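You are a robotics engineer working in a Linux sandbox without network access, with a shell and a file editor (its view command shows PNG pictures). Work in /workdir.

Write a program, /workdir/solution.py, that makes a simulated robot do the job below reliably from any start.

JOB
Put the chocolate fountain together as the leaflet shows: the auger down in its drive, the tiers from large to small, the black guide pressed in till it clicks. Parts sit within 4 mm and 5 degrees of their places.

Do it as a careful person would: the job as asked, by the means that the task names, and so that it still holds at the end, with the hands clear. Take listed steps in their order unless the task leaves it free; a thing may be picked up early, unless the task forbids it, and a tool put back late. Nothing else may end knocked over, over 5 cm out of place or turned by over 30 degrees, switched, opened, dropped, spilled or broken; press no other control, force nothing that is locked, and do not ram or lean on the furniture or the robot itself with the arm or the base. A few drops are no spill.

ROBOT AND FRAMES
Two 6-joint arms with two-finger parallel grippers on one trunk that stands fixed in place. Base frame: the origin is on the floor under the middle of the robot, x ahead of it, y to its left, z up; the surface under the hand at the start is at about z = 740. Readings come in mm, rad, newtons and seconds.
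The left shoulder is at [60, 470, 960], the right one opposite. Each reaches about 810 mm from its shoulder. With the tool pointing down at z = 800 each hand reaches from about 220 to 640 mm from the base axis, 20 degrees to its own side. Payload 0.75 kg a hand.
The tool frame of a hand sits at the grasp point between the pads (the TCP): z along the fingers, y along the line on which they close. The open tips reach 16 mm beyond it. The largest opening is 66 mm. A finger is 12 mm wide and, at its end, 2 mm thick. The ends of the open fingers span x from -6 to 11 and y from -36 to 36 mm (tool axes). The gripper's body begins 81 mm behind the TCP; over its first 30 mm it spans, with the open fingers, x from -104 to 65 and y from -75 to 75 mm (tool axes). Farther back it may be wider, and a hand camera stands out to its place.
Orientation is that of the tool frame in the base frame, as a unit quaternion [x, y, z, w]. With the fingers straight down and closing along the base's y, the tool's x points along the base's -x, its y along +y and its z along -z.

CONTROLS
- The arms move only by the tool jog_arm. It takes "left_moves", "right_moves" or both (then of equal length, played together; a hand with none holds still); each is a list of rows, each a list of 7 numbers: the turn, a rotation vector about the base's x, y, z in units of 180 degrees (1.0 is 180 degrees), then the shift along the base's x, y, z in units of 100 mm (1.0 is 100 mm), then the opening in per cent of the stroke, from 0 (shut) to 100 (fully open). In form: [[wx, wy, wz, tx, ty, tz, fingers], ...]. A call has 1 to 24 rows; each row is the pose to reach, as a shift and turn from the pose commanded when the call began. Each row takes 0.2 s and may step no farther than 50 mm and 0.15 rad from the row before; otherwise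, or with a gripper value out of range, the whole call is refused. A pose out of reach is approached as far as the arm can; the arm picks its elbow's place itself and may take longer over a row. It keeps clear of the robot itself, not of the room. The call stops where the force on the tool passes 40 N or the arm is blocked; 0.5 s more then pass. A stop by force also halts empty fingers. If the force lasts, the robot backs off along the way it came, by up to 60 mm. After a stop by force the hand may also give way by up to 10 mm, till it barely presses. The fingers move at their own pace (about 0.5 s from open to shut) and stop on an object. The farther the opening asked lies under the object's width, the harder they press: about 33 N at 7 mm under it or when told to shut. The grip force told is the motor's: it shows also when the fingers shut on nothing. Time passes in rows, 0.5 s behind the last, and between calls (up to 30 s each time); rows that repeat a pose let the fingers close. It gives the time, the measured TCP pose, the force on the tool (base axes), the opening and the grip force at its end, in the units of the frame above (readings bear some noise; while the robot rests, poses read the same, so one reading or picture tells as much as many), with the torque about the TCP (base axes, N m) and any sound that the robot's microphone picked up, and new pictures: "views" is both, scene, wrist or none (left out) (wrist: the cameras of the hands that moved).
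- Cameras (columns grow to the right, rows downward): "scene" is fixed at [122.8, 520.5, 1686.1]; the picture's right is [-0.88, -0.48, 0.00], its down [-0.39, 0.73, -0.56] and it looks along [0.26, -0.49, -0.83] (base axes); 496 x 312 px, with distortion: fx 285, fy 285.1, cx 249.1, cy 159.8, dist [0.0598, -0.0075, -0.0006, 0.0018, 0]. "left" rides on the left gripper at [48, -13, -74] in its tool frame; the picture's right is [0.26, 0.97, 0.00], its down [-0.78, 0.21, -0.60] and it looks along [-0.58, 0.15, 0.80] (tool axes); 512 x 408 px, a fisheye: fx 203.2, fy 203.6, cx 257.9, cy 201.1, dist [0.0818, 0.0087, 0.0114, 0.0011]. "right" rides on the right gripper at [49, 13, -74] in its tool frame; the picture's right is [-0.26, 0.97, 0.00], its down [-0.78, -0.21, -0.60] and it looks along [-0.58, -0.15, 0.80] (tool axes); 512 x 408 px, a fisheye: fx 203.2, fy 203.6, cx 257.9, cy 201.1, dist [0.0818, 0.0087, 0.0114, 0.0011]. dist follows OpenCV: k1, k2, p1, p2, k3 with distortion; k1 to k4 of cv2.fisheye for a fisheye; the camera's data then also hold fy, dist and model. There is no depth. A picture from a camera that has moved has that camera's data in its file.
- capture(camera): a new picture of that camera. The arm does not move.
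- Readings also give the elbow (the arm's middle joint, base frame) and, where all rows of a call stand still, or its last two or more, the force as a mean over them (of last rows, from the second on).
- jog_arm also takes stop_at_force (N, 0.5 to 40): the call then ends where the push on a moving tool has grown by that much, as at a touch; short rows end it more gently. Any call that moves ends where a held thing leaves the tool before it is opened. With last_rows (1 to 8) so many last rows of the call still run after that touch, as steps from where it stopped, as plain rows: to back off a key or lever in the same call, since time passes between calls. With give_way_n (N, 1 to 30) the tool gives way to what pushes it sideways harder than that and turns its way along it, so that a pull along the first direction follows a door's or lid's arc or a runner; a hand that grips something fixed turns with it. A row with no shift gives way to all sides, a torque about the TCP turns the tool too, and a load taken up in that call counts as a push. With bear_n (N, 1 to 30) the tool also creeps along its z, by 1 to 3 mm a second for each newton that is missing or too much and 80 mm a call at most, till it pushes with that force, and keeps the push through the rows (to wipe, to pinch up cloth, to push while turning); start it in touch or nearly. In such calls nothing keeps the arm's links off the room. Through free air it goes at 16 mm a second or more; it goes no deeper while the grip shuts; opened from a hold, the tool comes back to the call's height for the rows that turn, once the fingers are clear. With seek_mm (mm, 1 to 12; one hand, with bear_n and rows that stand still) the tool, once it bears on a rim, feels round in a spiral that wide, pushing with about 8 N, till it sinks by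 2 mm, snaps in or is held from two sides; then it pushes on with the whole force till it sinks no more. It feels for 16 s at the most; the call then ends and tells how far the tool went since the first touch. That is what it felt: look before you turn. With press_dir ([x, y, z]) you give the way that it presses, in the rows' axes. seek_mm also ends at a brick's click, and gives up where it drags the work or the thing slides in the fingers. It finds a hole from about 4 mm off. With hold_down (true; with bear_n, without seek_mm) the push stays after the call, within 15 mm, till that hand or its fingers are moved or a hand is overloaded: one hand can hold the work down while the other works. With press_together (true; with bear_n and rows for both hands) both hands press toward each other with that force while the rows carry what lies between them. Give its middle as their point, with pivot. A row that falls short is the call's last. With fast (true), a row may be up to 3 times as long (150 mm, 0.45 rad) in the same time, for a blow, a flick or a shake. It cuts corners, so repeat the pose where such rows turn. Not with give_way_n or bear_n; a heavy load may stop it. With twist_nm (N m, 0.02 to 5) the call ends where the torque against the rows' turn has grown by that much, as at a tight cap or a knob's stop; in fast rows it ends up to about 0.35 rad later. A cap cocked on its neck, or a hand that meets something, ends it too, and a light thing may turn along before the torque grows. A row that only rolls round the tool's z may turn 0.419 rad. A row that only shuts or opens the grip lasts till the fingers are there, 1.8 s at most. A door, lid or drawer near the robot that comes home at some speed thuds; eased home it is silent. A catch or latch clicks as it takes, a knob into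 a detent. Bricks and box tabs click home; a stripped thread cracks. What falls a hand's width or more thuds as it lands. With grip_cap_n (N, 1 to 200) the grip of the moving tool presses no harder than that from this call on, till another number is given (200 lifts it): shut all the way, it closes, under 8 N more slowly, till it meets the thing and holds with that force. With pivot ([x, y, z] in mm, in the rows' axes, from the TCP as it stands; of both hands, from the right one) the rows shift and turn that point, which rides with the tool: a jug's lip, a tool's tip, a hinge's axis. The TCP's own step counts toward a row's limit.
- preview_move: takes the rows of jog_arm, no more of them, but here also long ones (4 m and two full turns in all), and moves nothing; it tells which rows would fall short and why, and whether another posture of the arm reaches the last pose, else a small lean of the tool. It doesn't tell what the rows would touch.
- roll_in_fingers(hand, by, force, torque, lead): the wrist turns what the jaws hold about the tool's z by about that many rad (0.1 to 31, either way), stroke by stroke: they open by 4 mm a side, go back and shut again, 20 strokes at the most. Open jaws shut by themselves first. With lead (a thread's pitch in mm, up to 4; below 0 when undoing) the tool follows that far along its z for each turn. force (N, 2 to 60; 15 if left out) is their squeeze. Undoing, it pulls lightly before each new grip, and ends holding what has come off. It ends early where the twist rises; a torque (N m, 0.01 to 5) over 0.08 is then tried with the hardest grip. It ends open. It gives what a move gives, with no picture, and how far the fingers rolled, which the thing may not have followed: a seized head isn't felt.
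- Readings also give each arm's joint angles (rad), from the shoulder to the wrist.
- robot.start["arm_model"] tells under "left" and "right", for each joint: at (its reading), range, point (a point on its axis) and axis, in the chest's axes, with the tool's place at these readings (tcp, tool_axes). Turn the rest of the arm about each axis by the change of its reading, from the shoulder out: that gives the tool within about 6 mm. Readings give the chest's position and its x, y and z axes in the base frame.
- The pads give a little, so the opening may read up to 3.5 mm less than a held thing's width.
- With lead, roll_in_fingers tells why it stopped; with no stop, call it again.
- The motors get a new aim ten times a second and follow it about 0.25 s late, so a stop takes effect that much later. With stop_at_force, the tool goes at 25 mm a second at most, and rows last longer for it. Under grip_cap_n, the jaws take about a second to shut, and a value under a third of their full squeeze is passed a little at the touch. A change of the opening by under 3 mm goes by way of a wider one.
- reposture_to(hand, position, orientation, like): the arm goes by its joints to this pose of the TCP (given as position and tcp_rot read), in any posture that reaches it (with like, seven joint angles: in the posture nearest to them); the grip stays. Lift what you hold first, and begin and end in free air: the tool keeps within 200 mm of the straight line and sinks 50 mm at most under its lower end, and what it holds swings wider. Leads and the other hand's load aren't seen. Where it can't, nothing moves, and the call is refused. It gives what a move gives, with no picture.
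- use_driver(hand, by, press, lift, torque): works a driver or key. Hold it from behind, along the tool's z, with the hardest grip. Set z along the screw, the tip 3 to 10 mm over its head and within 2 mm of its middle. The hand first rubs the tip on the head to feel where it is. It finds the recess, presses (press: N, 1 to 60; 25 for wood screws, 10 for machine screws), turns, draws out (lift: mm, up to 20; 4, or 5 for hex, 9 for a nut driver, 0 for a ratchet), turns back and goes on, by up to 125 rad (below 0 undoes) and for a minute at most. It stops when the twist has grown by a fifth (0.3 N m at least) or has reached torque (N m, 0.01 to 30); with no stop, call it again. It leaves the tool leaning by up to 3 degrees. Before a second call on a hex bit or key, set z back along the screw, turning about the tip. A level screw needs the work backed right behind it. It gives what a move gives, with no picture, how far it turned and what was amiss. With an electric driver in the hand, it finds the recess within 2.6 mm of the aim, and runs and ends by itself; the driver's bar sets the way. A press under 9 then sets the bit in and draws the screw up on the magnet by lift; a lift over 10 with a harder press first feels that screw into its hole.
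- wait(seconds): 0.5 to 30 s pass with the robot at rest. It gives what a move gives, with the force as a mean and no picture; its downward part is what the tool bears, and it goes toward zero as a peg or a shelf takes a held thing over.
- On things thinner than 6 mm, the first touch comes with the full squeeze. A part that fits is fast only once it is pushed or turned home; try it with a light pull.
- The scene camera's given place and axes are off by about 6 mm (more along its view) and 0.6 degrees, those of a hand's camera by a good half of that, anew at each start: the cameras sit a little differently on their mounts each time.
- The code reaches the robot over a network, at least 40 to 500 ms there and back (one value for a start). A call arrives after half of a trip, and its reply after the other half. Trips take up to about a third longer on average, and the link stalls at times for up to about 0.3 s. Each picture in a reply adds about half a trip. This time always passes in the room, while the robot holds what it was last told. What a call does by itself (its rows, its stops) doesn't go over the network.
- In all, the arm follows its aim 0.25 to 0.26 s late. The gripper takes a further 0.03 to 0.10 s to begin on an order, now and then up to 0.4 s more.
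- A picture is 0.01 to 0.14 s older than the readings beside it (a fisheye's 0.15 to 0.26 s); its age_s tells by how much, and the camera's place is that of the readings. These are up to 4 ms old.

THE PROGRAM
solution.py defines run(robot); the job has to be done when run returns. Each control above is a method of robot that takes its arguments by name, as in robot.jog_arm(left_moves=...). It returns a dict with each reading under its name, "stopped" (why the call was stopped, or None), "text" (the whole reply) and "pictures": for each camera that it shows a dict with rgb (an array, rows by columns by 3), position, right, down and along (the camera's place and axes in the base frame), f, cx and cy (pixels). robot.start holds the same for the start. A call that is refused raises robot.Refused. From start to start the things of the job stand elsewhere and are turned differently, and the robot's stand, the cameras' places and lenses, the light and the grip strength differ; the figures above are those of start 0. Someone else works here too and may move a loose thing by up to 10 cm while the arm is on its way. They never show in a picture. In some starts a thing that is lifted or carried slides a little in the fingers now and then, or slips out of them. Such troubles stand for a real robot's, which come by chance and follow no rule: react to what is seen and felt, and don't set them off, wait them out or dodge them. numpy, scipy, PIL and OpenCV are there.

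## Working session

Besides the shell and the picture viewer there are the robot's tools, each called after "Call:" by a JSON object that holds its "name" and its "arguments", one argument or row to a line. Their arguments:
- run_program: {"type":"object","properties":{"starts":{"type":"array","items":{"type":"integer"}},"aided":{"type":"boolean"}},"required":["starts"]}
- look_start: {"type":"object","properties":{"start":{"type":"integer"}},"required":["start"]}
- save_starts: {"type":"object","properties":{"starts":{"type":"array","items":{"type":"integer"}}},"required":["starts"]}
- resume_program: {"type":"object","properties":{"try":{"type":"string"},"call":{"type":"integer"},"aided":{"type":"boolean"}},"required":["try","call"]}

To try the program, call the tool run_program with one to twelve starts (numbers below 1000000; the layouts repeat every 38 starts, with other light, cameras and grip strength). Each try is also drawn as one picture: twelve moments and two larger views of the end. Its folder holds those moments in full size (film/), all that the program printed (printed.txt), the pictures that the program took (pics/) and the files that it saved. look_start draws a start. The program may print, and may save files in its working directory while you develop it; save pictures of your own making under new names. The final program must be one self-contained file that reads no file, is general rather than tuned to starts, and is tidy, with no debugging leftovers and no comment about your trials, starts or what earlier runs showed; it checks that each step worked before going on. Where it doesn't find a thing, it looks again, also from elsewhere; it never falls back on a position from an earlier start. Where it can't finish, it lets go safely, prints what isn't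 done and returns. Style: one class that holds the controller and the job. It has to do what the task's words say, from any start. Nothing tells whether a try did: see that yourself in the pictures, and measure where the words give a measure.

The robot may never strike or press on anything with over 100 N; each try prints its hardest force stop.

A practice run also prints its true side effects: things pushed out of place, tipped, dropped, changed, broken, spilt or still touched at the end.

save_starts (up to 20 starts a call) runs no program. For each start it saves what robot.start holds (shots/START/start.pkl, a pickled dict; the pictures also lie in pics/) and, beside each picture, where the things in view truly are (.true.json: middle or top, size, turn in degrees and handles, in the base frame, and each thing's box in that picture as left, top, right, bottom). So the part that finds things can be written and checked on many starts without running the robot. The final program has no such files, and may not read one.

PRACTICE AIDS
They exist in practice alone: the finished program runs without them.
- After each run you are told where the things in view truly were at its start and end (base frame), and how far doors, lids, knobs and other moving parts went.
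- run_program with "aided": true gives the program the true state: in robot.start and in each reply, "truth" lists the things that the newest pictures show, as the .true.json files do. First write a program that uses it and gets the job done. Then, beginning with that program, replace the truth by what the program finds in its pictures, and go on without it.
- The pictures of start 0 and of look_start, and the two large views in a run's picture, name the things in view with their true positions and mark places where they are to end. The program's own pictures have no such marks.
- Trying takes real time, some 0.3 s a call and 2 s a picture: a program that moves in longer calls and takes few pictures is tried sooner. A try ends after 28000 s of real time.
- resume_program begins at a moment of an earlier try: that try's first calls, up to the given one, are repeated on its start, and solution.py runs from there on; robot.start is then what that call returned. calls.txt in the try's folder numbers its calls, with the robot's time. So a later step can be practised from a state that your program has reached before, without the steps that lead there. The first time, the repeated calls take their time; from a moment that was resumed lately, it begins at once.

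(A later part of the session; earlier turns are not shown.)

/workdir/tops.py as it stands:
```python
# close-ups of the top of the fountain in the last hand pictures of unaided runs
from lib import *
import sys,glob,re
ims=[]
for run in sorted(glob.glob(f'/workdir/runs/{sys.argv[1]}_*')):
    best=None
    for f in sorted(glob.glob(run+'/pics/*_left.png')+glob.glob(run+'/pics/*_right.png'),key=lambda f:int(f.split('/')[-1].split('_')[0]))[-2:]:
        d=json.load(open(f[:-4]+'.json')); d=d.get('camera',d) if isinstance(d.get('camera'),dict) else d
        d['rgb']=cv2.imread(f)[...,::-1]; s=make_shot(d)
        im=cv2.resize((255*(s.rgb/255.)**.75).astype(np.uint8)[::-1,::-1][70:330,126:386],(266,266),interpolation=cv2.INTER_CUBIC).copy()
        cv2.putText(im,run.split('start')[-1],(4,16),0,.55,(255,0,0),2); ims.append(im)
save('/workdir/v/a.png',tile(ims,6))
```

Call:
{"name": "run_program", "arguments": {
  "starts": [501,514,527,539,552,565,578,591,604,617,630,643]
}}

```text
start 501: the program ran to its end; ended at 1163 s after 544 calls; force stops 0; side effects: none; picture: runs/039_start501/film.png
truly, at the start (base frame, mm): fountain base middle [541.0, 44.0, 802.0], turned -91.0 degrees; fountain basin middle [522.0, 357.0, 773.0], turned 71.0 degrees; fountain column middle [720.0, -135.0, 818.0], turned -114.0 degrees; fountain auger middle [532.0, -271.0, 861.0], turned -91.0 degrees; large tier middle [385.0, -349.0, 775.0], turned -88.0 degrees; middle tier middle [354.0, -76.0, 772.0], turned 155.0 degrees; small tier middle [358.0, 176.0, 771.0], turned -91.0 degrees; fountain crown middle [305.0, 320.0, 768.0], turned -91.0 degrees; auger guide middle [427.0, 78.0, 771.0], turned -94.0 degrees; walnut serving board middle [461.0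, 45.0, 747.0], turned -91.0 degrees; auger holder middle [532.0, -271.0, 776.0], turned -91.0 degrees
truly, at the end (base frame, mm): fountain base middle [541.0, 44.0, 802.0], turned -91.0 degrees; fountain basin middle [546.0, 43.0, 848.0], turned 62.0 degrees; fountain column middle [546.0, 42.0, 924.0], turned -122.0 degrees; large tier middle [547.0, 43.0, 903.0], turned -134.0 degrees; middle tier middle [546.0, 42.0, 945.0], turned 163.0 degrees; small tier middle [547.0, 43.0, 984.0], turned -39.0 degrees; fountain crown middle [546.0, 43.0, 1019.0], turned -19.0 degrees; auger guide middle [544.0, 40.0, 1031.0], turned -117.0 degrees; auger holder middle [533.0, -271.0, 776.0], turned -91.0 degrees
crown: the crown is not where it was expected
The fountain is assembled and its guide has clicked.

start 514: the program ran to its end; ended at 1111 s after 554 calls; force stops 0; side effects: none; picture: runs/039_start514/film.png
truly, at the start (base frame, mm): fountain base middle [520.0, 129.0, 802.0], turned -89.0 degrees; fountain basin middle [521.0, 367.0, 773.0], turned -163.0 degrees; fountain column middle [499.0, -1.0, 846.0], turned -61.0 degrees; fountain auger middle [522.0, -186.0, 861.0], turned -89.0 degrees; large tier middle [333.0, -266.0, 775.0], turned 157.0 degrees; middle tier middle [334.0, -56.0, 772.0], turned -61.0 degrees; small tier middle [304.0, 256.0, 771.0], turned -171.0 degrees; fountain crown middle [281.0, 369.0, 768.0], turned -8.0 degrees; auger guide middle [396.0, 77.0, 771.0], turned 61.0 degrees; auger holder middle [522.0, -186.0, 776.0], turned -89.0 degrees; walnut serving board middle [440.0, 127.0, 747.0], turned -89.0 degrees
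truly, at the end (base frame, mm): fountain base middle [520.0, 128.0, 802.0], turned -89.0 degrees; fountain basin middle [526.0, 128.0, 848.0], turned -169.0 degrees; fountain column middle [526.0, 128.0, 924.0], turned -60.0 degrees; large tier middle [526.0, 127.0, 903.0], turned -126.0 degrees; middle tier middle [526.0, 128.0, 945.0], turned -31.0 degrees; small tier middle [526.0, 128.0, 984.0], turned -73.0 degrees; fountain crown middle [526.0, 127.0, 1019.0], turned 45.0 degrees; auger guide middle [528.0, 130.0, 1031.0], turned 54.0 degrees
The fountain is assembled and its guide has clicked.

start 527: the program ran to its end; ended at 1030 s after 479 calls; force stops 0; side effects: none; picture: runs/039_start527/film.png
truly, at the start (base frame, mm): fountain base middle [580.0, -2.0, 802.0], turned 137.0 degrees; fountain basin middle [570.0, 249.0, 773.0], turned -81.0 degrees; fountain column middle [643.0, -201.0, 846.0], turned -83.0 degrees; fountain auger middle [550.0, -238.0, 861.0], turned -89.0 degrees; large tier middle [352.0, -333.0, 772.0], turned -10.0 degrees; middle tier middle [371.0, -110.0, 772.0], turned 107.0 degrees; small tier middle [321.0, 170.0, 771.0], turned -100.0 degrees; fountain crown middle [356.0, 386.0, 768.0], turned -4.0 degrees; auger guide middle [409.0, 63.0, 771.0], turned 147.0 degrees; auger holder middle [550.0, -238.0, 776.0], turned -89.0 degrees; walnut serving board middle [467.0, 75.0, 747.0], turned -89.0 degrees
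truly, at the end (base frame, mm): fountain base middle [580.0, -2.0, 802.0], turned 137.0 degrees; fountain basin middle [577.0, -5.0, 848.0], turned -122.0 degrees; fountain column middle [577.0, -6.0, 924.0], turned -98.0 degrees; large tier middle [577.0, -5.0, 903.0], turned 104.0 degrees; middle tier middle [578.0, -5.0, 945.0], turned 56.0 degrees; small tier middle [578.0, -6.0, 984.0], turned -25.0 degrees; fountain crown middle [577.0, -5.0, 1019.0], turned 65.0 degrees; auger guide middle [576.0, -2.0, 1031.0], turned 118.0 degrees
The fountain is assembled and its guide has clicked.

start 539: the program ran to its end; ended at 1146 s after 574 calls; force stops 0; side effects: none; picture: runs/039_start539/film.png
truly, at the start (base frame, mm): fountain base middle [541.0, 44.0, 802.0], turned -91.0 degrees; fountain basin middle [522.0, 357.0, 773.0], turned 71.0 degrees; fountain column middle [720.0, -135.0, 818.0], turned -114.0 degrees; fountain auger middle [532.0, -271.0, 861.0], turned -91.0 degrees; large tier middle [385.0, -349.0, 775.0], turned -88.0 degrees; middle tier middle [354.0, -76.0, 772.0], turned 155.0 degrees; small tier middle [358.0, 176.0, 771.0], turned -91.0 degrees; fountain crown middle [305.0, 320.0, 768.0], turned -91.0 degrees; auger guide middle [427.0, 78.0, 771.0], turned -94.0 degrees; walnut serving board middle [461.0, 45.0, 747.0], turned -91.0 degrees; auger holder middle [532.0, -271.0, 776.0], turned -91.0 degrees
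truly, at the end (base frame, mm): fountain base middle [541.0, 44.0, 802.0], turned -91.0 degrees; fountain basin middle [546.0, 43.0, 848.0], turned 66.0 degrees; fountain column middle [546.0, 43.0, 924.0], turned -120.0 degrees; large tier middle [547.0, 42.0, 903.0], turned -134.0 degrees; middle tier middle [547.0, 42.0, 945.0], turned 162.0 degrees; small tier middle [546.0, 43.0, 984.0], turned -38.0 degrees; fountain crown middle [546.0, 43.0, 1019.0], turned -23.0 degrees; auger guide middle [544.0, 40.0, 1031.0], turned -117.0 degrees; auger holder middle [533.0, -272.0, 776.0], turned -90.0 degrees
basin: the basin is not where it was expected
The fountain is assembled and its guide has clicked.

start 552: the program ran to its end; ended at 968 s after 525 calls; force stops 0; side effects: none; picture: runs/039_start552/film.png
truly, at the start (base frame, mm): fountain base middle [520.0, 129.0, 802.0], turned -89.0 degrees; fountain basin middle [521.0, 367.0, 773.0], turned -163.0 degrees; fountain column middle [499.0, -1.0, 846.0], turned -61.0 degrees; fountain auger middle [522.0, -186.0, 861.0], turned -89.0 degrees; large tier middle [333.0, -266.0, 775.0], turned 157.0 degrees; middle tier middle [334.0, -56.0, 772.0], turned -61.0 degrees; small tier middle [304.0, 256.0, 771.0], turned -171.0 degrees; fountain crown middle [281.0, 369.0, 768.0], turned -8.0 degrees; auger guide middle [396.0, 77.0, 771.0], turned 61.0 degrees; walnut serving board middle [440.0, 127.0, 747.0], turned -89.0 degrees; auger holder middle [522.0, -186.0, 776.0], turned -89.0 degrees
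truly, at the end (base frame, mm): fountain base middle [520.0, 129.0, 802.0], turned -89.0 degrees; fountain basin middle [525.0, 128.0, 848.0], turned 176.0 degrees; fountain column middle [526.0, 128.0, 924.0], turned -59.0 degrees; large tier middle [526.0, 127.0, 903.0], turned -127.0 degrees; middle tier middle [526.0, 128.0, 945.0], turned -31.0 degrees; small tier middle [525.0, 128.0, 984.0], turned -72.0 degrees; fountain crown middle [526.0, 128.0, 1019.0], turned 44.0 degrees; auger guide middle [528.0, 131.0, 1031.0], turned 54.0 degrees
basin: the basin is not where it was expected
The fountain is assembled and its guide has clicked.

start 565: the program ran to its end; ended at 886 s after 461 calls; force stops 0; side effects: none; picture: runs/039_start565/film.png
truly, at the start (base frame, mm): fountain base middle [580.0, -2.0, 802.0], turned 137.0 degrees; fountain basin middle [570.0, 249.0, 773.0], turned -81.0 degrees; fountain column middle [643.0, -201.0, 846.0], turned -83.0 degrees; fountain auger middle [550.0, -238.0, 861.0], turned -89.0 degrees; large tier middle [352.0, -333.0, 772.0], turned -10.0 degrees; middle tier middle [371.0, -110.0, 772.0], turned 107.0 degrees; small tier middle [321.0, 170.0, 771.0], turned -100.0 degrees; fountain crown middle [356.0, 386.0, 768.0], turned -4.0 degrees; auger guide middle [409.0, 63.0, 771.0], turned 147.0 degrees; auger holder middle [550.0, -238.0, 776.0], turned -89.0 degrees; walnut serving board middle [467.0, 75.0, 747.0], turned -89.0 degrees
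truly, at the end (base frame, mm): fountain base middle [580.0, -2.0, 802.0], turned 137.0 degrees; fountain basin middle [577.0, -6.0, 848.0], turned -123.0 degrees; fountain column middle [577.0, -6.0, 924.0], turned -98.0 degrees; large tier middle [577.0, -6.0, 903.0], turned 105.0 degrees; middle tier middle [577.0, -6.0, 945.0], turned 61.0 degrees; small tier middle [576.0, -6.0, 984.0], turned -25.0 degrees; fountain crown middle [577.0, -6.0, 1019.0], turned -125.0 degrees; auger guide middle [575.0, -2.0, 1031.0], turned 110.0 degrees
The fountain is assembled and its guide has clicked.

start 578: the program ran to its end; ended at 809 s after 445 calls; force stops 0; side effects: none; picture: runs/039_start578/film.png
truly, at the start (base frame, mm): fountain base middle [516.0, 69.0, 802.0], turned 4.0 degrees; fountain basin middle [543.0, 312.0, 773.0], turned -11.0 degrees; fountain column middle [316.0, 53.0, 846.0], turned 81.0 degrees; fountain auger middle [574.0, -237.0, 861.0], turned -87.0 degrees; large tier middle [438.0, -272.0, 775.0], turned 72.0 degrees; middle tier middle [369.0, -83.0, 772.0], turned 92.0 degrees; small tier middle [331.0, 169.0, 771.0], turned -85.0 degrees; fountain crown middle [352.0, 401.0, 768.0], turned 55.0 degrees; auger guide middle [336.0, 250.0, 771.0], turned -166.0 degrees; walnut serving board middle [483.0, 73.0, 747.0], turned -87.0 degrees; auger holder middle [574.0, -238.0, 776.0], turned -87.0 degrees
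truly, at the end (base frame, mm): fountain base middle [516.0, 68.0, 802.0], turned 4.0 degrees; fountain basin middle [516.0, 74.0, 848.0], turned -26.0 degrees; fountain column middle [516.0, 74.0, 924.0], turned 60.0 degrees; large tier middle [516.0, 73.0, 903.0], turned 35.0 degrees; middle tier middle [517.0, 74.0, 945.0], turned 109.0 degrees; small tier middle [517.0, 73.0, 984.0], turned -166.0 degrees; fountain crown middle [516.0, 73.0, 1019.0], turned -35.0 degrees; auger guide middle [514.0, 76.0, 1031.0], turned 126.0 degrees
The fountain is assembled and its guide has clicked.

start 591: the program ran to its end; ended at 1167 s after 621 calls; force stops 0; side effects: none; picture: runs/039_start591/film.png
truly, at the start (base frame, mm): fountain base middle [589.0, 11.0, 802.0], turned 19.0 degrees; fountain basin middle [558.0, 277.0, 773.0], turned 149.0 degrees; fountain column middle [601.0, -348.0, 846.0], turned -42.0 degrees; fountain auger middle [565.0, -271.0, 861.0], turned -89.0 degrees; large tier middle [421.0, -272.0, 775.0], turned -89.0 degrees; middle tier middle [413.0, -110.0, 772.0], turned -89.0 degrees; small tier middle [339.0, 148.0, 771.0], turned -95.0 degrees; fountain crown middle [431.0, 89.0, 768.0], turned 91.0 degrees; auger guide middle [319.0, 4.0, 771.0], turned 27.0 degrees; walnut serving board middle [487.0, 43.0, 747.0], turned -89.0 degrees; auger holder middle [566.0, -271.0, 776.0], turned -89.0 degrees
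truly, at the end (base frame, mm): fountain base middle [589.0, 11.0, 802.0], turned 19.0 degrees; fountain basin middle [586.0, 15.0, 848.0], turned 155.0 degrees; fountain column middle [586.0, 15.0, 924.0], turned -40.0 degrees; large tier middle [586.0, 16.0, 903.0], turned -35.0 degrees; middle tier middle [587.0, 15.0, 945.0], turned -107.0 degrees; small tier middle [586.0, 15.0, 984.0], turned -32.0 degrees; fountain crown middle [586.0, 16.0, 1019.0], turned 134.0 degrees; auger guide middle [588.0, 18.0, 1031.0], turned 45.0 degrees; auger holder middle [566.0, -271.0, 776.0], turned -89.0 degrees
middle tier: the left arm was stopped: stopped in row 10 (left hand): the held thing left the tool; the commanded pose is now the measured one
middle tier: the right arm was stopped: stopped in row 10 (right hand): the held thing left the tool; the commanded pose is now the measured one
guide: the guide is not where it was expected
The fountain is assembled and its guide has clicked.

start 604: the program ran to its end; ended at 1798 s after 846 calls; force stops 0; side effects: none; picture: runs/039_start604/film.png
truly, at the start (base frame, mm): fountain base middle [556.0, 33.0, 802.0], turned -89.0 degrees; fountain basin middle [523.0, 248.0, 773.0], turned -89.0 degrees; fountain column middle [777.0, -201.0, 765.0], turned 81.0 degrees; fountain auger middle [556.0, -282.0, 861.0], turned -89.0 degrees; large tier middle [375.0, -376.0, 775.0], turned -106.0 degrees; middle tier middle [512.0, -156.0, 772.0], turned 166.0 degrees; small tier middle [362.0, 126.0, 771.0], turned 167.0 degrees; fountain crown middle [352.0, 364.0, 768.0], turned -10.0 degrees; auger guide middle [407.0, 1.0, 771.0], turned 29.0 degrees; auger holder middle [556.0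, -282.0, 776.0], turned -89.0 degrees; walnut serving board middle [476.0, 32.0, 747.0], turned -89.0 degrees
truly, at the end (base frame, mm): fountain base middle [556.0, 33.0, 802.0], turned -89.0 degrees; fountain basin middle [562.0, 33.0, 848.0], turned -76.0 degrees; fountain column middle [562.0, 33.0, 924.0], turned 45.0 degrees; large tier middle [561.0, 33.0, 903.0], turned 0.0 degrees; middle tier middle [562.0, 33.0, 945.0], turned -148.0 degrees; small tier middle [562.0, 32.0, 984.0], turned -139.0 degrees; fountain crown middle [562.0, 33.0, 1019.0], turned 57.0 degrees; auger guide middle [565.0, 34.0, 1031.0], turned 20.0 degrees; auger holder middle [556.0, -282.0, 776.0], turned -89.0 degrees
column: the column or the base is nowhere to be seen
column: the column or the base is nowhere to be seen
column: the column or the base is nowhere to be seen
column: the column or the base is nowhere to be seen
column: the column or the base is nowhere to be seen
The fountain is assembled and its guide has clicked.

start 617: the program ran to its end; ended at 808 s after 440 calls; force stops 0; side effects: none; picture: runs/039_start617/film.png
truly, at the start (base frame, mm): fountain base middle [551.0, 10.0, 802.0], turned -90.0 degrees; fountain basin middle [561.0, 250.0, 773.0], turned 147.0 degrees; fountain column middle [636.0, -136.0, 846.0], turned 131.0 degrees; fountain auger middle [547.0, -305.0, 861.0], turned -90.0 degrees; large tier middle [362.0, -356.0, 775.0], turned -101.0 degrees; middle tier middle [388.0, -99.0, 772.0], turned -102.0 degrees; small tier middle [336.0, 208.0, 771.0], turned -21.0 degrees; fountain crown middle [333.0, 315.0, 768.0], turned -125.0 degrees; auger guide middle [410.0, 66.0, 771.0], turned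 101.0 degrees; walnut serving board middle [471.0, 10.0, 747.0], turned -90.0 degrees; auger holder middle [547.0, -305.0, 776.0], turned -90.0 degrees
truly, at the end (base frame, mm): fountain base middle [551.0, 10.0, 802.0], turned -90.0 degrees; fountain basin middle [557.0, 11.0, 848.0], turned 114.0 degrees; fountain column middle [557.0, 11.0, 924.0], turned 153.0 degrees; large tier middle [558.0, 11.0, 903.0], turned -5.0 degrees; middle tier middle [558.0, 11.0, 945.0], turned -139.0 degrees; small tier middle [557.0, 11.0, 984.0], turned -111.0 degrees; fountain crown middle [557.0, 11.0, 1019.0], turned -50.0 degrees; auger guide middle [558.0, 14.0, 1031.0], turned 71.0 degrees; auger holder middle [547.0, -305.0, 776.0], turned -90.0 degrees
The fountain is assembled and its guide has clicked.

start 630: the program ran to its end; ended at 921 s after 488 calls; force stops 0; side effects: none; picture: runs/039_start630/film.png
truly, at the start (base frame, mm): fountain base middle [575.0, 110.0, 802.0], turned -177.0 degrees; fountain basin middle [561.0, 345.0, 773.0], turned -69.0 degrees; fountain column middle [551.0, -30.0, 846.0], turned -141.0 degrees; fountain auger middle [533.0, -191.0, 861.0], turned -90.0 degrees; large tier middle [381.0, -248.0, 775.0], turned -113.0 degrees; middle tier middle [347.0, -16.0, 772.0], turned -30.0 degrees; small tier middle [316.0, 231.0, 771.0], turned -44.0 degrees; fountain crown middle [294.0, 396.0, 768.0], turned 39.0 degrees; auger guide middle [297.0, 105.0, 771.0], turned -67.0 degrees; auger holder middle [533.0, -191.0, 776.0], turned -90.0 degrees; walnut serving board middle [459.0, 124.0, 747.0], turned -90.0 degrees
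truly, at the end (base frame, mm): fountain base middle [575.0, 110.0, 802.0], turned -177.0 degrees; fountain basin middle [576.0, 104.0, 848.0], turned -71.0 degrees; fountain column middle [576.0, 104.0, 924.0], turned -144.0 degrees; large tier middle [577.0, 104.0, 903.0], turned -58.0 degrees; middle tier middle [576.0, 104.0, 945.0], turned 3.0 degrees; small tier middle [576.0, 104.0, 984.0], turned 34.0 degrees; fountain crown middle [577.0, 104.0, 1019.0], turned -64.0 degrees; auger guide middle [580.0, 104.0, 1031.0], turned 11.0 degrees
The fountain is assembled and its guide has clicked.

start 643: the program ran to its end; ended at 773 s after 447 calls; force stops 0; side effects: none; picture: runs/039_start643/film.png
truly, at the start (base frame, mm): fountain base middle [503.0, 60.0, 802.0], turned -90.0 degrees; fountain basin middle [526.0, 321.0, 773.0], turned 73.0 degrees; fountain column middle [582.0, -177.0, 846.0], turned 61.0 degrees; fountain auger middle [498.0, -255.0, 861.0], turned -90.0 degrees; large tier middle [361.0, -337.0, 775.0], turned 160.0 degrees; middle tier middle [348.0, -92.0, 772.0], turned -90.0 degrees; small tier middle [301.0, 213.0, 771.0], turned 69.0 degrees; fountain crown middle [286.0, 346.0, 768.0], turned -82.0 degrees; auger guide middle [375.0, 29.0, 771.0], turned 59.0 degrees; auger holder middle [498.0, -255.0, 776.0], turned -90.0 degrees; walnut serving board middle [423.0, 60.0, 747.0], turned -90.0 degrees
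truly, at the end (base frame, mm): fountain base middle [503.0, 60.0, 802.0], turned -90.0 degrees; fountain basin middle [508.0, 60.0, 848.0], turned 61.0 degrees; fountain column middle [508.0, 60.0, 924.0], turned 115.0 degrees; large tier middle [508.0, 60.0, 903.0], turned -110.0 degrees; middle tier middle [508.0, 60.0, 945.0], turned -74.0 degrees; small tier middle [509.0, 60.0, 984.0], turned 138.0 degrees; fountain crown middle [508.0, 60.0, 1019.0], turned -28.0 degrees; auger guide middle [511.0, 62.0, 1031.0], turned 44.0 degrees; auger holder middle [498.0, -255.0, 776.0], turned -90.0 degrees
The fountain is assembled and its guide has clicked.
```

```bash
cd /workdir && grep -n -i -E "open\(|pickle|imwrite|imread|truth|debug|start [0-9]|trial|layout|run [0-9]|TODO" solution.py; grep -n "^class \|^def \|^import\|^from" solution.py; sed -n 1,80p solution.py
```

```text
2:from types import SimpleNamespace
4:import cv2
5:import numpy as np
6:from scipy.sparse.csgraph import shortest_path
7:from scipy.spatial import cKDTree
8:from scipy.spatial.transform import Rotation
14:def turn(vector):
18:def turn_of(matrix):
22:def length(v):
26:def unit(v):
30:def pose(rotation=EYE, position=(0, 0, 0)):
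37:def inverse(frame):
41:def carry(frame, points):
45:def local(frame, points):
49:def shifted(frame, shift):
53:def twisted(frame, twist):
58:def twist_between(start, end):
62:def twists(frame, axes, centre):
68:def slides(directions):
73:def eased(steps):
79:def backed(tool, distance):
88:def solid(*rows, wires=None, hull=None):
108:def block(low, high, wires=None):
114:def body(shape, frame):
118:def tier(radius, height, bore):
125:def flight_edges(eye):
134:def board_edges(eye):
141:def holder_edges(eye):
184:def project(shot, points):
202:def make_shot(picture):
217:def cover(shot, centres, radii):
232:def lookup(image, pixels):
238:def hidden(profile, points, eye):
257:def outline(shape, eye, step):
289:def visible_edges(shot, frame, body, bodies, spacing):
303:def edge_strength(shot, pixels, normals, offsets):
317:def edge_tables(strength, offsets, spread):
327:def fit_outlines(shots, bodies, search=0.0, starts=150, spacing=3.0):
396:def best_guess(shots, shape, frames, doubts, search):
408:def wood(shot):
416:def wood_only(shot):
422:def find_board(shots):
435:def edge_field(shot, spread, known):
458:def sweep(shots, fields, shape, rotation, places):
476:def darkness(shots, points, bodies):
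501:def spin(axis, angles):
505:def attitude(azimuth, pitch, roll=0.0):
510:def chain(shoulder, q):
523:def joints_for(shoulder, tool):
537:def joint_room(q):
542:def joint_twists(links, point):
547:def joint_slack(shoulder, q):
560:def finger_balls():
579:def hand_balls(arm, width):
584:def arm_balls(arm, q, width, load=None):
594:def load_balls(shape, grip):
606:def handling(grasps, depth, on, seat, gates, mouth=0):
620:def across(height, width, *pitches):
640:def stands(frame):
644:def tipped(name, tilt, yaw):
650:class Fountain:
1539:def run(robot):
"""Assemble the chocolate fountain with two soft arms, guided by the hand cameras."""
from types import SimpleNamespace

import cv2
import numpy as np
from scipy.sparse.csgraph import shortest_path
from scipy.spatial import cKDTree
from scipy.spatial.transform import Rotation

UP = np.array([0.0, 0.0, 1.0])
EYE = np.eye(3)


def turn(vector):
    return Rotation.from_rotvec(np.array(vector, float)).as_matrix()


def turn_of(matrix):
    return Rotation.from_matrix(matrix).as_rotvec()


def length(v):
    return np.linalg.norm(v, axis=-1)


def unit(v):
    return v / (length(v)[..., None] + 1e-12)


def pose(rotation=EYE, position=(0, 0, 0)):
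    """A 4 x 4 frame, or an array of them."""
    out = np.zeros(np.broadcast_shapes(np.shape(rotation)[:-2], np.shape(position)[:-1]) + (4, 4))
    out[..., :3, :3], out[..., :3, 3], out[..., 3, 3] = rotation, position, 1
    return out


def inverse(frame):
    return np.linalg.inv(frame)


def carry(frame, points):
    return np.asarray(points) @ frame[:3, :3].T + frame[:3, 3]


def local(frame, points):
    return (np.asarray(points) - frame[:3, 3]) @ frame[:3, :3]


def shifted(frame, shift):
    return pose(frame[..., :3, :3], frame[..., :3, 3] + shift)


def twisted(frame, twist):
    """The frame, shifted by twist[:3] and turned about its own origin by twist[3:]."""
    return pose(turn(twist[..., 3:]) @ frame[:3, :3], frame[:3, 3] + twist[..., :3])


def twist_between(start, end):
    return np.r_[end[:3, 3] - start[:3, 3], turn_of(end[:3, :3] @ start[:3, :3].T)]


def twists(frame, axes, centre):
    """Columns of the twists of a frame that turns about the given axes through centre."""
    axes = np.atleast_2d(axes)
    return np.hstack([np.cross(axes, frame[:3, 3] - centre), axes]).T


def slides(directions):
    directions = np.atleast_2d(directions)
    return np.hstack([directions, 0 * directions]).T


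def eased(steps):
    """A column of shares up to 1 that starts and ends gently and takes about so many full steps."""
    gaps = np.r_[0.3, 0.7, np.ones(max(int(np.ceil(steps)) - 2, 0)), 0.7, 0.3] if steps > 1 else np.ones(1)
    return (np.cumsum(gaps) / gaps.sum())[:, None]


def backed(tool, distance):
    return shifted(tool, -distance * tool[..., :3, 2])
```

```bash
cd /workdir && python tops.py 039 && cat runs/039_start604/printed.txt && ls runs/039_start604/pics | wc -l && grep -n "nowhere" solution.py
```

```text
column: the column or the base is nowhere to be seen
column: the column or the base is nowhere to be seen
column: the column or the base is nowhere to be seen
column: the column or the base is nowhere to be seen
column: the column or the base is nowhere to be seen
The fountain is assembled and its guide has clicked.
556
1458:            raise RuntimeError(f"the {name} or the base is nowhere to be seen")
```

View /workdir/v/a.png

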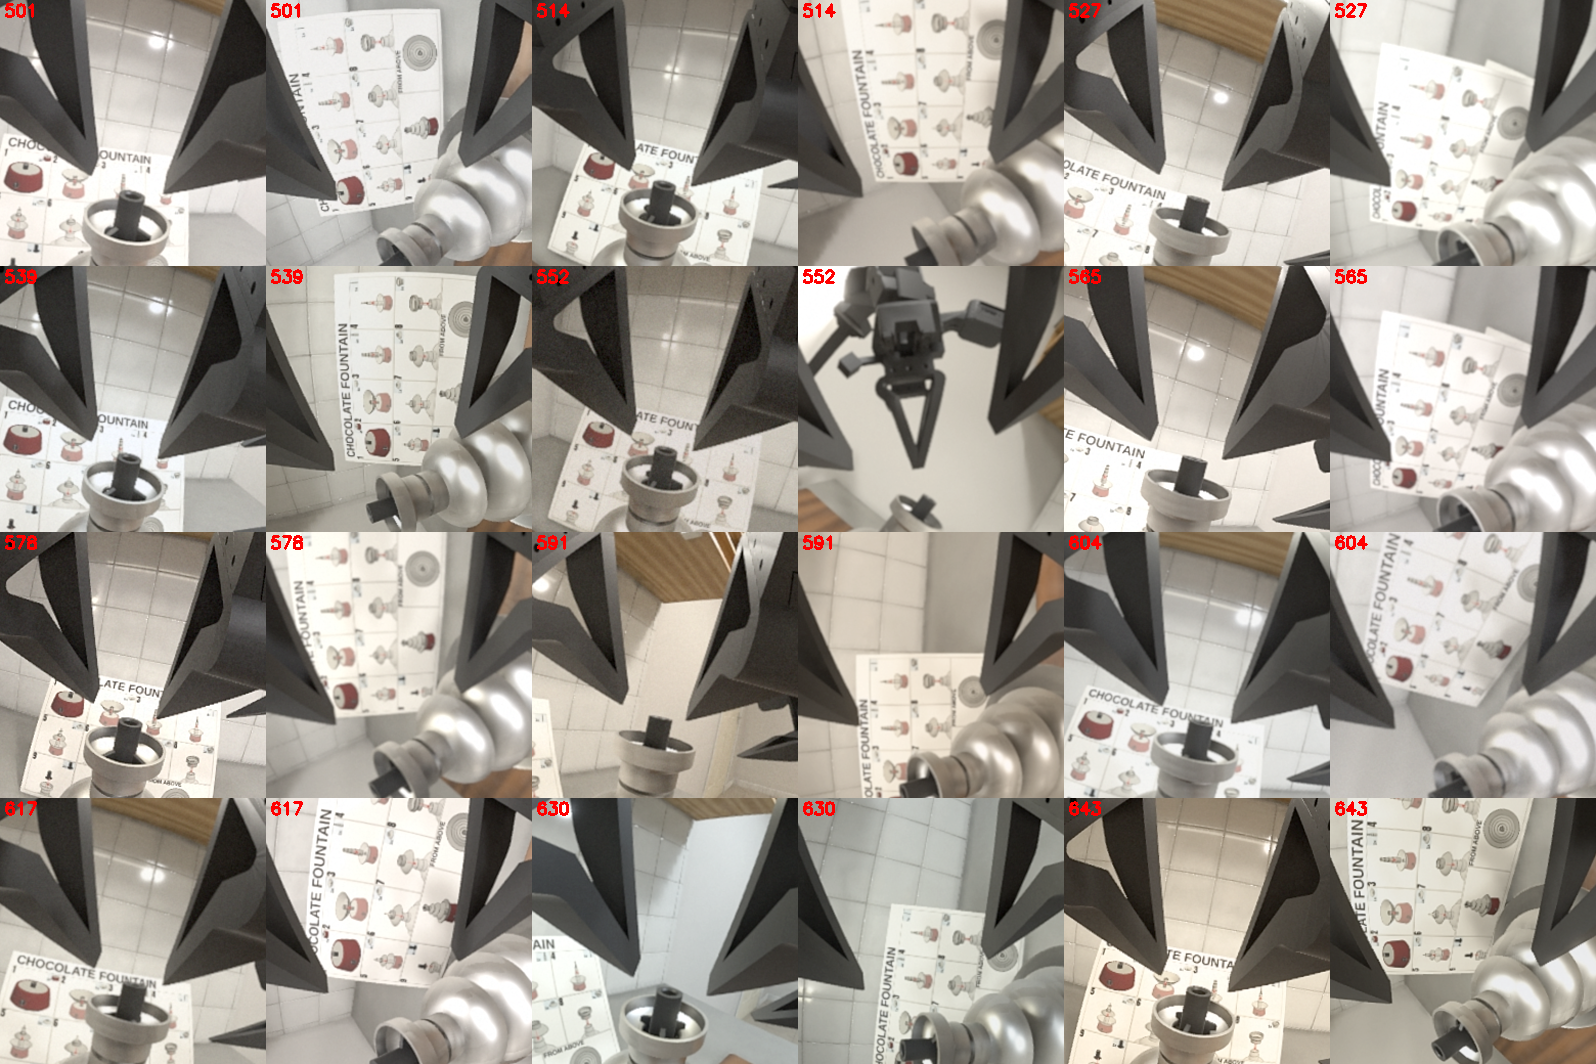

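View /workdir/runs/039_start604/film.png

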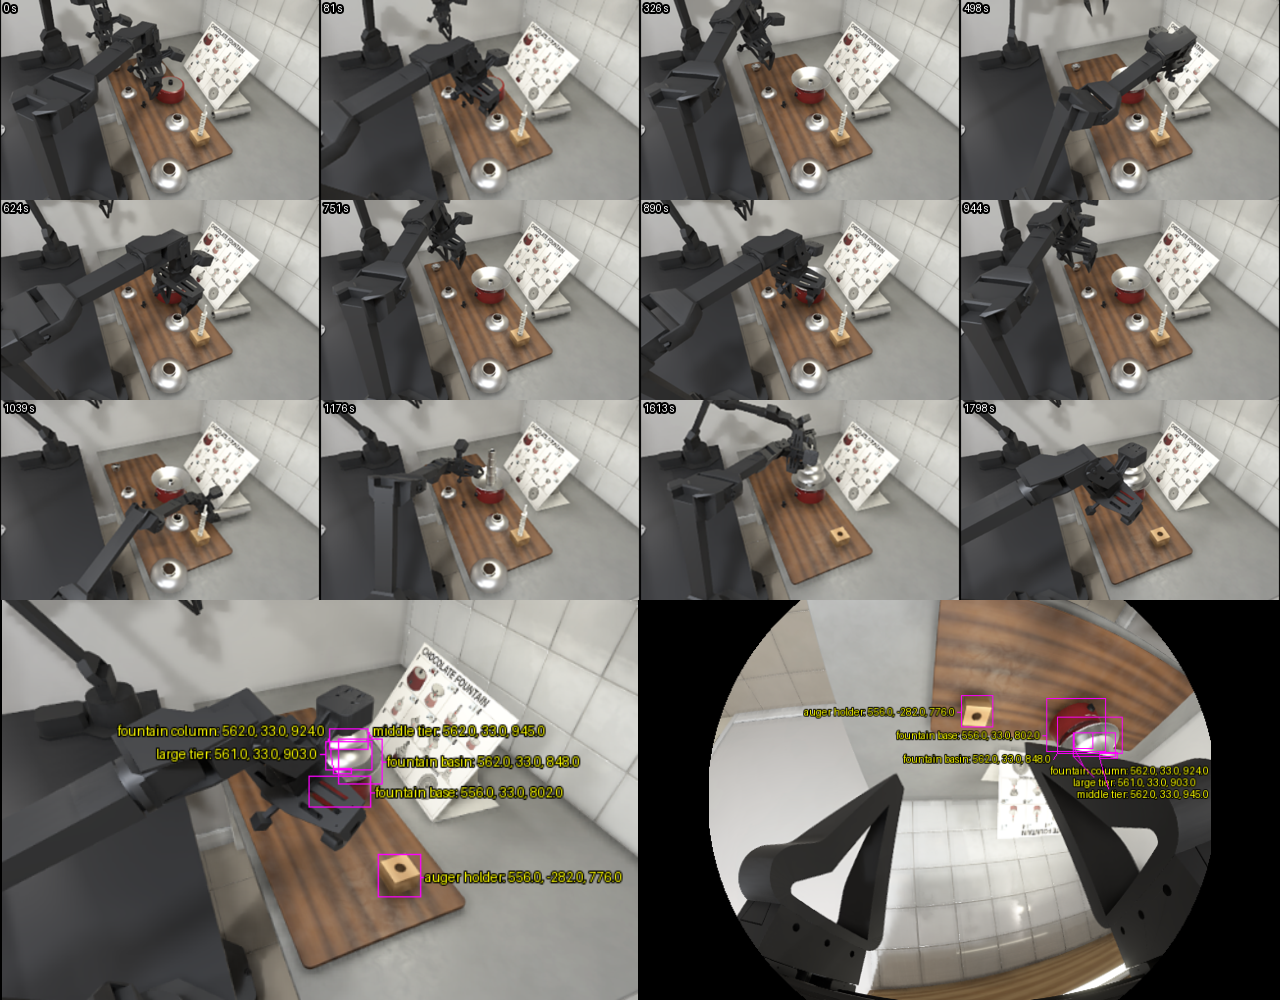

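```bash
cd /workdir && ls -la src && cat src/i_survey.py && cat src/j_job.py
```

```text
total 108
drwxr-xr-x  2 agent agent  4096 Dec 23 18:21 .
drwxr-xr-x 12 agent agent  4096 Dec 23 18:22 ..
-rw-r--r--  1 agent agent  2250 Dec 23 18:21 a_head.py
-rw-r--r--  1 agent agent  5431 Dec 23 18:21 b_shapes.py
-rw-r--r--  1 agent agent 17221 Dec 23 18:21 c_vision.py
-rw-r--r--  1 agent agent  5592 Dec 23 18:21 d_arm.py
-rw-r--r--  1 agent agent  2759 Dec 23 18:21 e_parts.py
-rw-r--r--  1 agent agent 10691 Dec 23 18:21 f_control.py
-rw-r--r--  1 agent agent  6224 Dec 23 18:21 g_seeing.py
-rw-r--r--  1 agent agent 21763 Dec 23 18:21 h_handling.py
-rw-r--r--  1 agent agent  7234 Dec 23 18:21 i_survey.py
-rw-r--r--  1 agent agent  3892 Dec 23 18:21 j_job.py

    # ------------------------------------------------------------ finding the things

    def overlook(self, arm, x, y, z, azimuth, pitch):
        """Shots from a pose over this arm's half of the board, or from as near to that as it can get."""
        place = carry(self.things["board"].frame, (x, y * arm.side, z))
        places = place + np.linspace(0, 0.5, 11)[:, None] * (arm.shoulder - place) * [1, 1, 0]
        q = joints_for(arm.shoulder, pose(attitude(-arm.side * np.radians(azimuth), np.radians(pitch)), places))
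        arm.opening = STROKE
        return [] if self.travel_to_any(arm, q[joint_room(q) > 0.15]) is None else self.photograph(arm)

    def look_round(self, stray=0.0):
        """Shots of the whole board by both hands, from the usual poses or so far astray of them."""
        shots = []
        for view in OVERLOOKS:
            for arm in self.arms:
                shots += self.overlook(arm, *(view + stray * self.random.uniform(-1, 1, 5) * [50, 60, 0, 20, 8]))
            shots.append(self.overview())
        return shots

    def fit_board(self, shots):
        """Fit the board and the arms' joint offsets to the outline of the wood."""
        woods = [wood_only(shot) for shot in shots]
        self.measure([shot for shot in woods if shot.arm is None], {"board": (20, 0, 0.03)}, 20, 0.5)
        for arm in self.arms:
            self.measure([shot for shot in woods if shot.arm is arm], {"board": (0.1, 0, 0)}, 45, 5)
        self.measure(woods, {"board": (8, 0, 0.01)}, 12, 4)
        self.measure(shots, {"board": (3, 0, 0.005)}, 0, 2)
        return self.things["board"].support > 0.55

    def free_places(self, name, step, beyond):
        """A grid over the board and so far beyond it, but for where other things stand."""
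        x, y = np.mgrid[-180 - beyond:181 + beyond:step, -420 - beyond:421 + beyond:step].reshape(2, -1)
        places = carry(self.things["board"].frame, np.c_[x, y, 0 * x])
        for other, thing in self.things.items():
            if other not in (name, "board") and thing.frame[2, 2] > 0.9:
                places = places[length(local(thing.frame, places)[:, :2]) > thing.shape.radius + 8]
        return places

    def find(self, name, shots):
        """Look for a thing that stands upright anywhere on the board."""
        board, shape, places = self.things["board"].frame, SHAPES[name], self.free_places(name, 5, 10)
        others = list(self.things.values())
        scores = sweep(shots, [edge_field(shot, 1.5, others) for shot in shots], shape, board[:3, :3], places)
        if name == "guide":
            scores += 15 * darkness(shots, places + 14 * UP, others) - 15
        if scores.max() > 8:
            self.things[name] = body(shape, pose(board[:3, :3], places[scores.argmax()]))
            if name == "holder" and "auger" not in self.done:
                self.things["auger"] = body(SHAPES["auger"], self.things[name].frame @ AUGER_IN_HOLDER)

    def find_tipped(self, name, shots):
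        """Look for a part that leans or lies, on the board or beside it, and take that if it fits the shots better."""
        board, shape, known = self.things["board"], SHAPES[name], self.things.pop(name, None)
        others, places = list(self.things.values()), self.free_places(name, 12, 160)
        places = places[local(board.frame, places)[:, 0] > -200]
        places -= np.minimum(3 * board.shape.gap(local(board.frame, places)), 14)[:, None] * UP
        fields, guesses = [edge_field(shot, 2.5, others) for shot in shots], []
        sketch, tilts, count = (COLUMN_SKETCH, (40, 65, 90), 20) if name == "column" else (shape, (11,), 8)
        for frame in [tipped(name, tilt, 2 * np.pi * k / count) for tilt in tilts for k in range(count)]:
            scores = sweep(shots, fields, sketch, frame[:3, :3], places + frame[:3, 3])
            guesses.append((scores.max(), shifted(frame, places[scores.argmax()])))
        frames = [frame for _, frame in sorted(guesses, key=lambda guess: -guess[0])[:16]]
        best = best_guess(shots, shape, frames, (6, 10, 0.12), 14)
        if known:
            self.things[name] = known
        if best.support > (known.support + 0.08 if known else 0.5) and best.count > 150:
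            self.things[name] = best

    def find_knob(self, shots):
        """Turn the base so that its knob lies where the shots show it: its drive is turned likewise."""
        base = self.things["base"]
        frames = base.frame @ pose(spin(2, np.radians(np.arange(0, 360, 2)))) @ KNOB_PLACE
        scores = darkness(shots, frames[:, :3, 3] + 6 * frames[:, :3, 2], self.things.values())
        knob = body(KNOB, frames[(np.roll(scores, 1) + scores + np.roll(scores, -1)).argmax()])
        for thing in shots + [base]:
            thing.free = {}
        knob.free = {"turn": 0.06 * twists(knob.frame, UP, base.frame[:3, 3])}
        fit_outlines(shots, [knob, base], 3)
        base.frame = pose((knob.frame @ inverse(KNOB_PLACE))[:3, :3], base.frame[:3, 3])
        return knob.support > 0.4 and knob.count > 8

    def find_things(self, shots):
        """Find whatever is not known yet, and fit all loose things and the arms' joint offsets together."""
        hands = [shot for shot in shots if shot.arm]
        fixed = self.done if len(self.done) > 1 else []

        def refine(doubt, search):
            self.measure(shots, {name: (doubt, 0, 0.003 * doubt * (SHAPES[name].profile is None))
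                                 for name in self.things if name not in fixed}, search, doubt)

        for name in SEARCH_ORDER:
            if name not in self.things:
                self.find(name, hands)
            if name in ("large tier", "guide"):
                refine(3, 4)
        refine(1.5, 0)
        self.things = {name: thing for name, thing in self.things.items()
                       if name in fixed + ["board"] or thing.support > 0.4}
        self.keyed = self.keyed or "base" in self.things and self.find_knob(hands)

    def survey(self):
        """Find all things that are not assembled yet, and look again from elsewhere while any is missing."""
        self.keep_out = (OVER_BOARD,)
        self.things = {name: thing for name, thing in self.things.items() if name in self.done + ["board"]}
        seen = []
        for attempt in range(3):
            shots = self.look_round(min(attempt, 1))
            if self.fit_board(shots):
                self.find_things(shots)
                seen = seen[-6:] + [shot for shot in shots if shot.arm]
            if self.keyed and len(self.things) == len(SHAPES):
                break
        for name in PARTS:
            doubtful = name not in self.things or self.things[name].support < 0.66
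            if seen and doubtful and name not in self.done + ["auger"]:
                self.measure(seen, {}, 0, 0.5)
                self.find_tipped(name, seen)
        self.keep_out = ()

    def begin(self):
        pictures = self.robot.start["pictures"]
        for arm in self.arms:
            self.calibrate_mount(arm)
        shots = [self.shot_of(pictures["scene"])] + [self.shot_of(pictures[arm.name], arm) for arm in self.arms]
        self.things["board"] = body(SHAPES["board"], find_board(shots))
        self.survey()

    # ------------------------------------------------------------ the job

    def advance(self, name):
        """Take the next step with a part: take it, fit it, or pass it to the other hand."""
        holder = next((arm for arm in self.arms if arm.held), None)
        if name not in self.things or "base" not in self.things:
            raise RuntimeError(f"the {name} or the base is nowhere to be seen")
        if holder:
            ways = self.ways_to(holder, self.seat(name), self.rise(name), name == "auger")
            if ways and ways[0][0] < DETOUR:
                return self.fit(holder, [frame for _, frame in ways[:4]])
            self.pass_on(holder)
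            if not holder.held:
                return None
        takers, others = [arm for arm in self.arms if arm is not holder], [self.joints(holder)] if holder else []
        plans = [self.plan(arm, name, self.things[name].frame, others) for arm in takers]
        best = np.argmin([cost for cost, _ in plans])
        if plans[best][1] is None:
            raise RuntimeError(f"the {name} is out of reach")
        return self.pick(takers[best], name, plans[best][1])

    def draw_back(self, arm):
        """Open an empty hand that is shut, and take it up and away from whatever it is near."""
        if arm.opening == 0 and not arm.held:
            self.set_fingers(arm, min(arm.width + 24, STROKE))
        for back, up in ((50, 0), (30, 0), (0, 120), (0, 60)):
            goal = shifted(backed(self.tool(arm), back), up * UP)
            q = joints_for(arm.shoulder, np.array([self.tool(arm), goal]))
            gaps = self.clearance(arm, q, arm.width)
            if joint_room(q[1]) > 0 and np.abs(q[1] - q[0]).max() < 0.8 and gaps[1] > min(gaps[0], 15) and (
                    gaps[0] < 20 if back else goal[2, 3] < BOARD_TOP + 300):
                self.line(arm, goal, 12)

    def recover(self, name):
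        """After a mishap: draw a held part clear, or draw the empty hands back and look for the part."""
        self.note(self.robot.wait(seconds=1.0))
        for arm in self.arms:
            if arm.held and not self.grips(arm, name):
                arm.held = None
        for arm in self.arms:
            if not arm.held:
                self.draw_back(arm)
        for arm in self.arms:
            if arm.held:
                self.lift(arm, 0)
                return self.follow(arm, (3, 3, 0.1), 20)
        if name not in self.things or not self.over_seat(name) or not self.inspect(name):
            self.survey()

    def install(self, name):
        mishaps, upset = 0, False
        for _ in range(30):
            try:
                if upset:
                    self.recover(name)
                else:
                    self.advance(name)
                upset = False
            except self.troubles as trouble:
                print(f"{name}: {trouble}")
                mishaps, upset = mishaps + 1, True
            if name in self.done or mishaps > 6:
                break
        return name in self.done

    def finish(self):
        """Set down what is still held and take both hands clear."""
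        for step in (self.set_down, self.lay_off, self.draw_back, self.park):
            for arm in self.arms:
                try:
                    step(arm)
                except self.troubles as trouble:
                    print(f"while clearing the {arm.name} hand: {trouble}")

    def run(self):
        try:
            self.begin()
        except self.troubles as trouble:
            print(f"survey: {trouble}")
        for name in PARTS:
            if not self.install(name):
                break
        self.finish()
        left = [name for name in PARTS if name not in self.done]
        print("Not fitted: " + ", ".join(left) if left else "The fountain is assembled and its guide has clicked.")


def run(robot):
    Fountain(robot).run()
```

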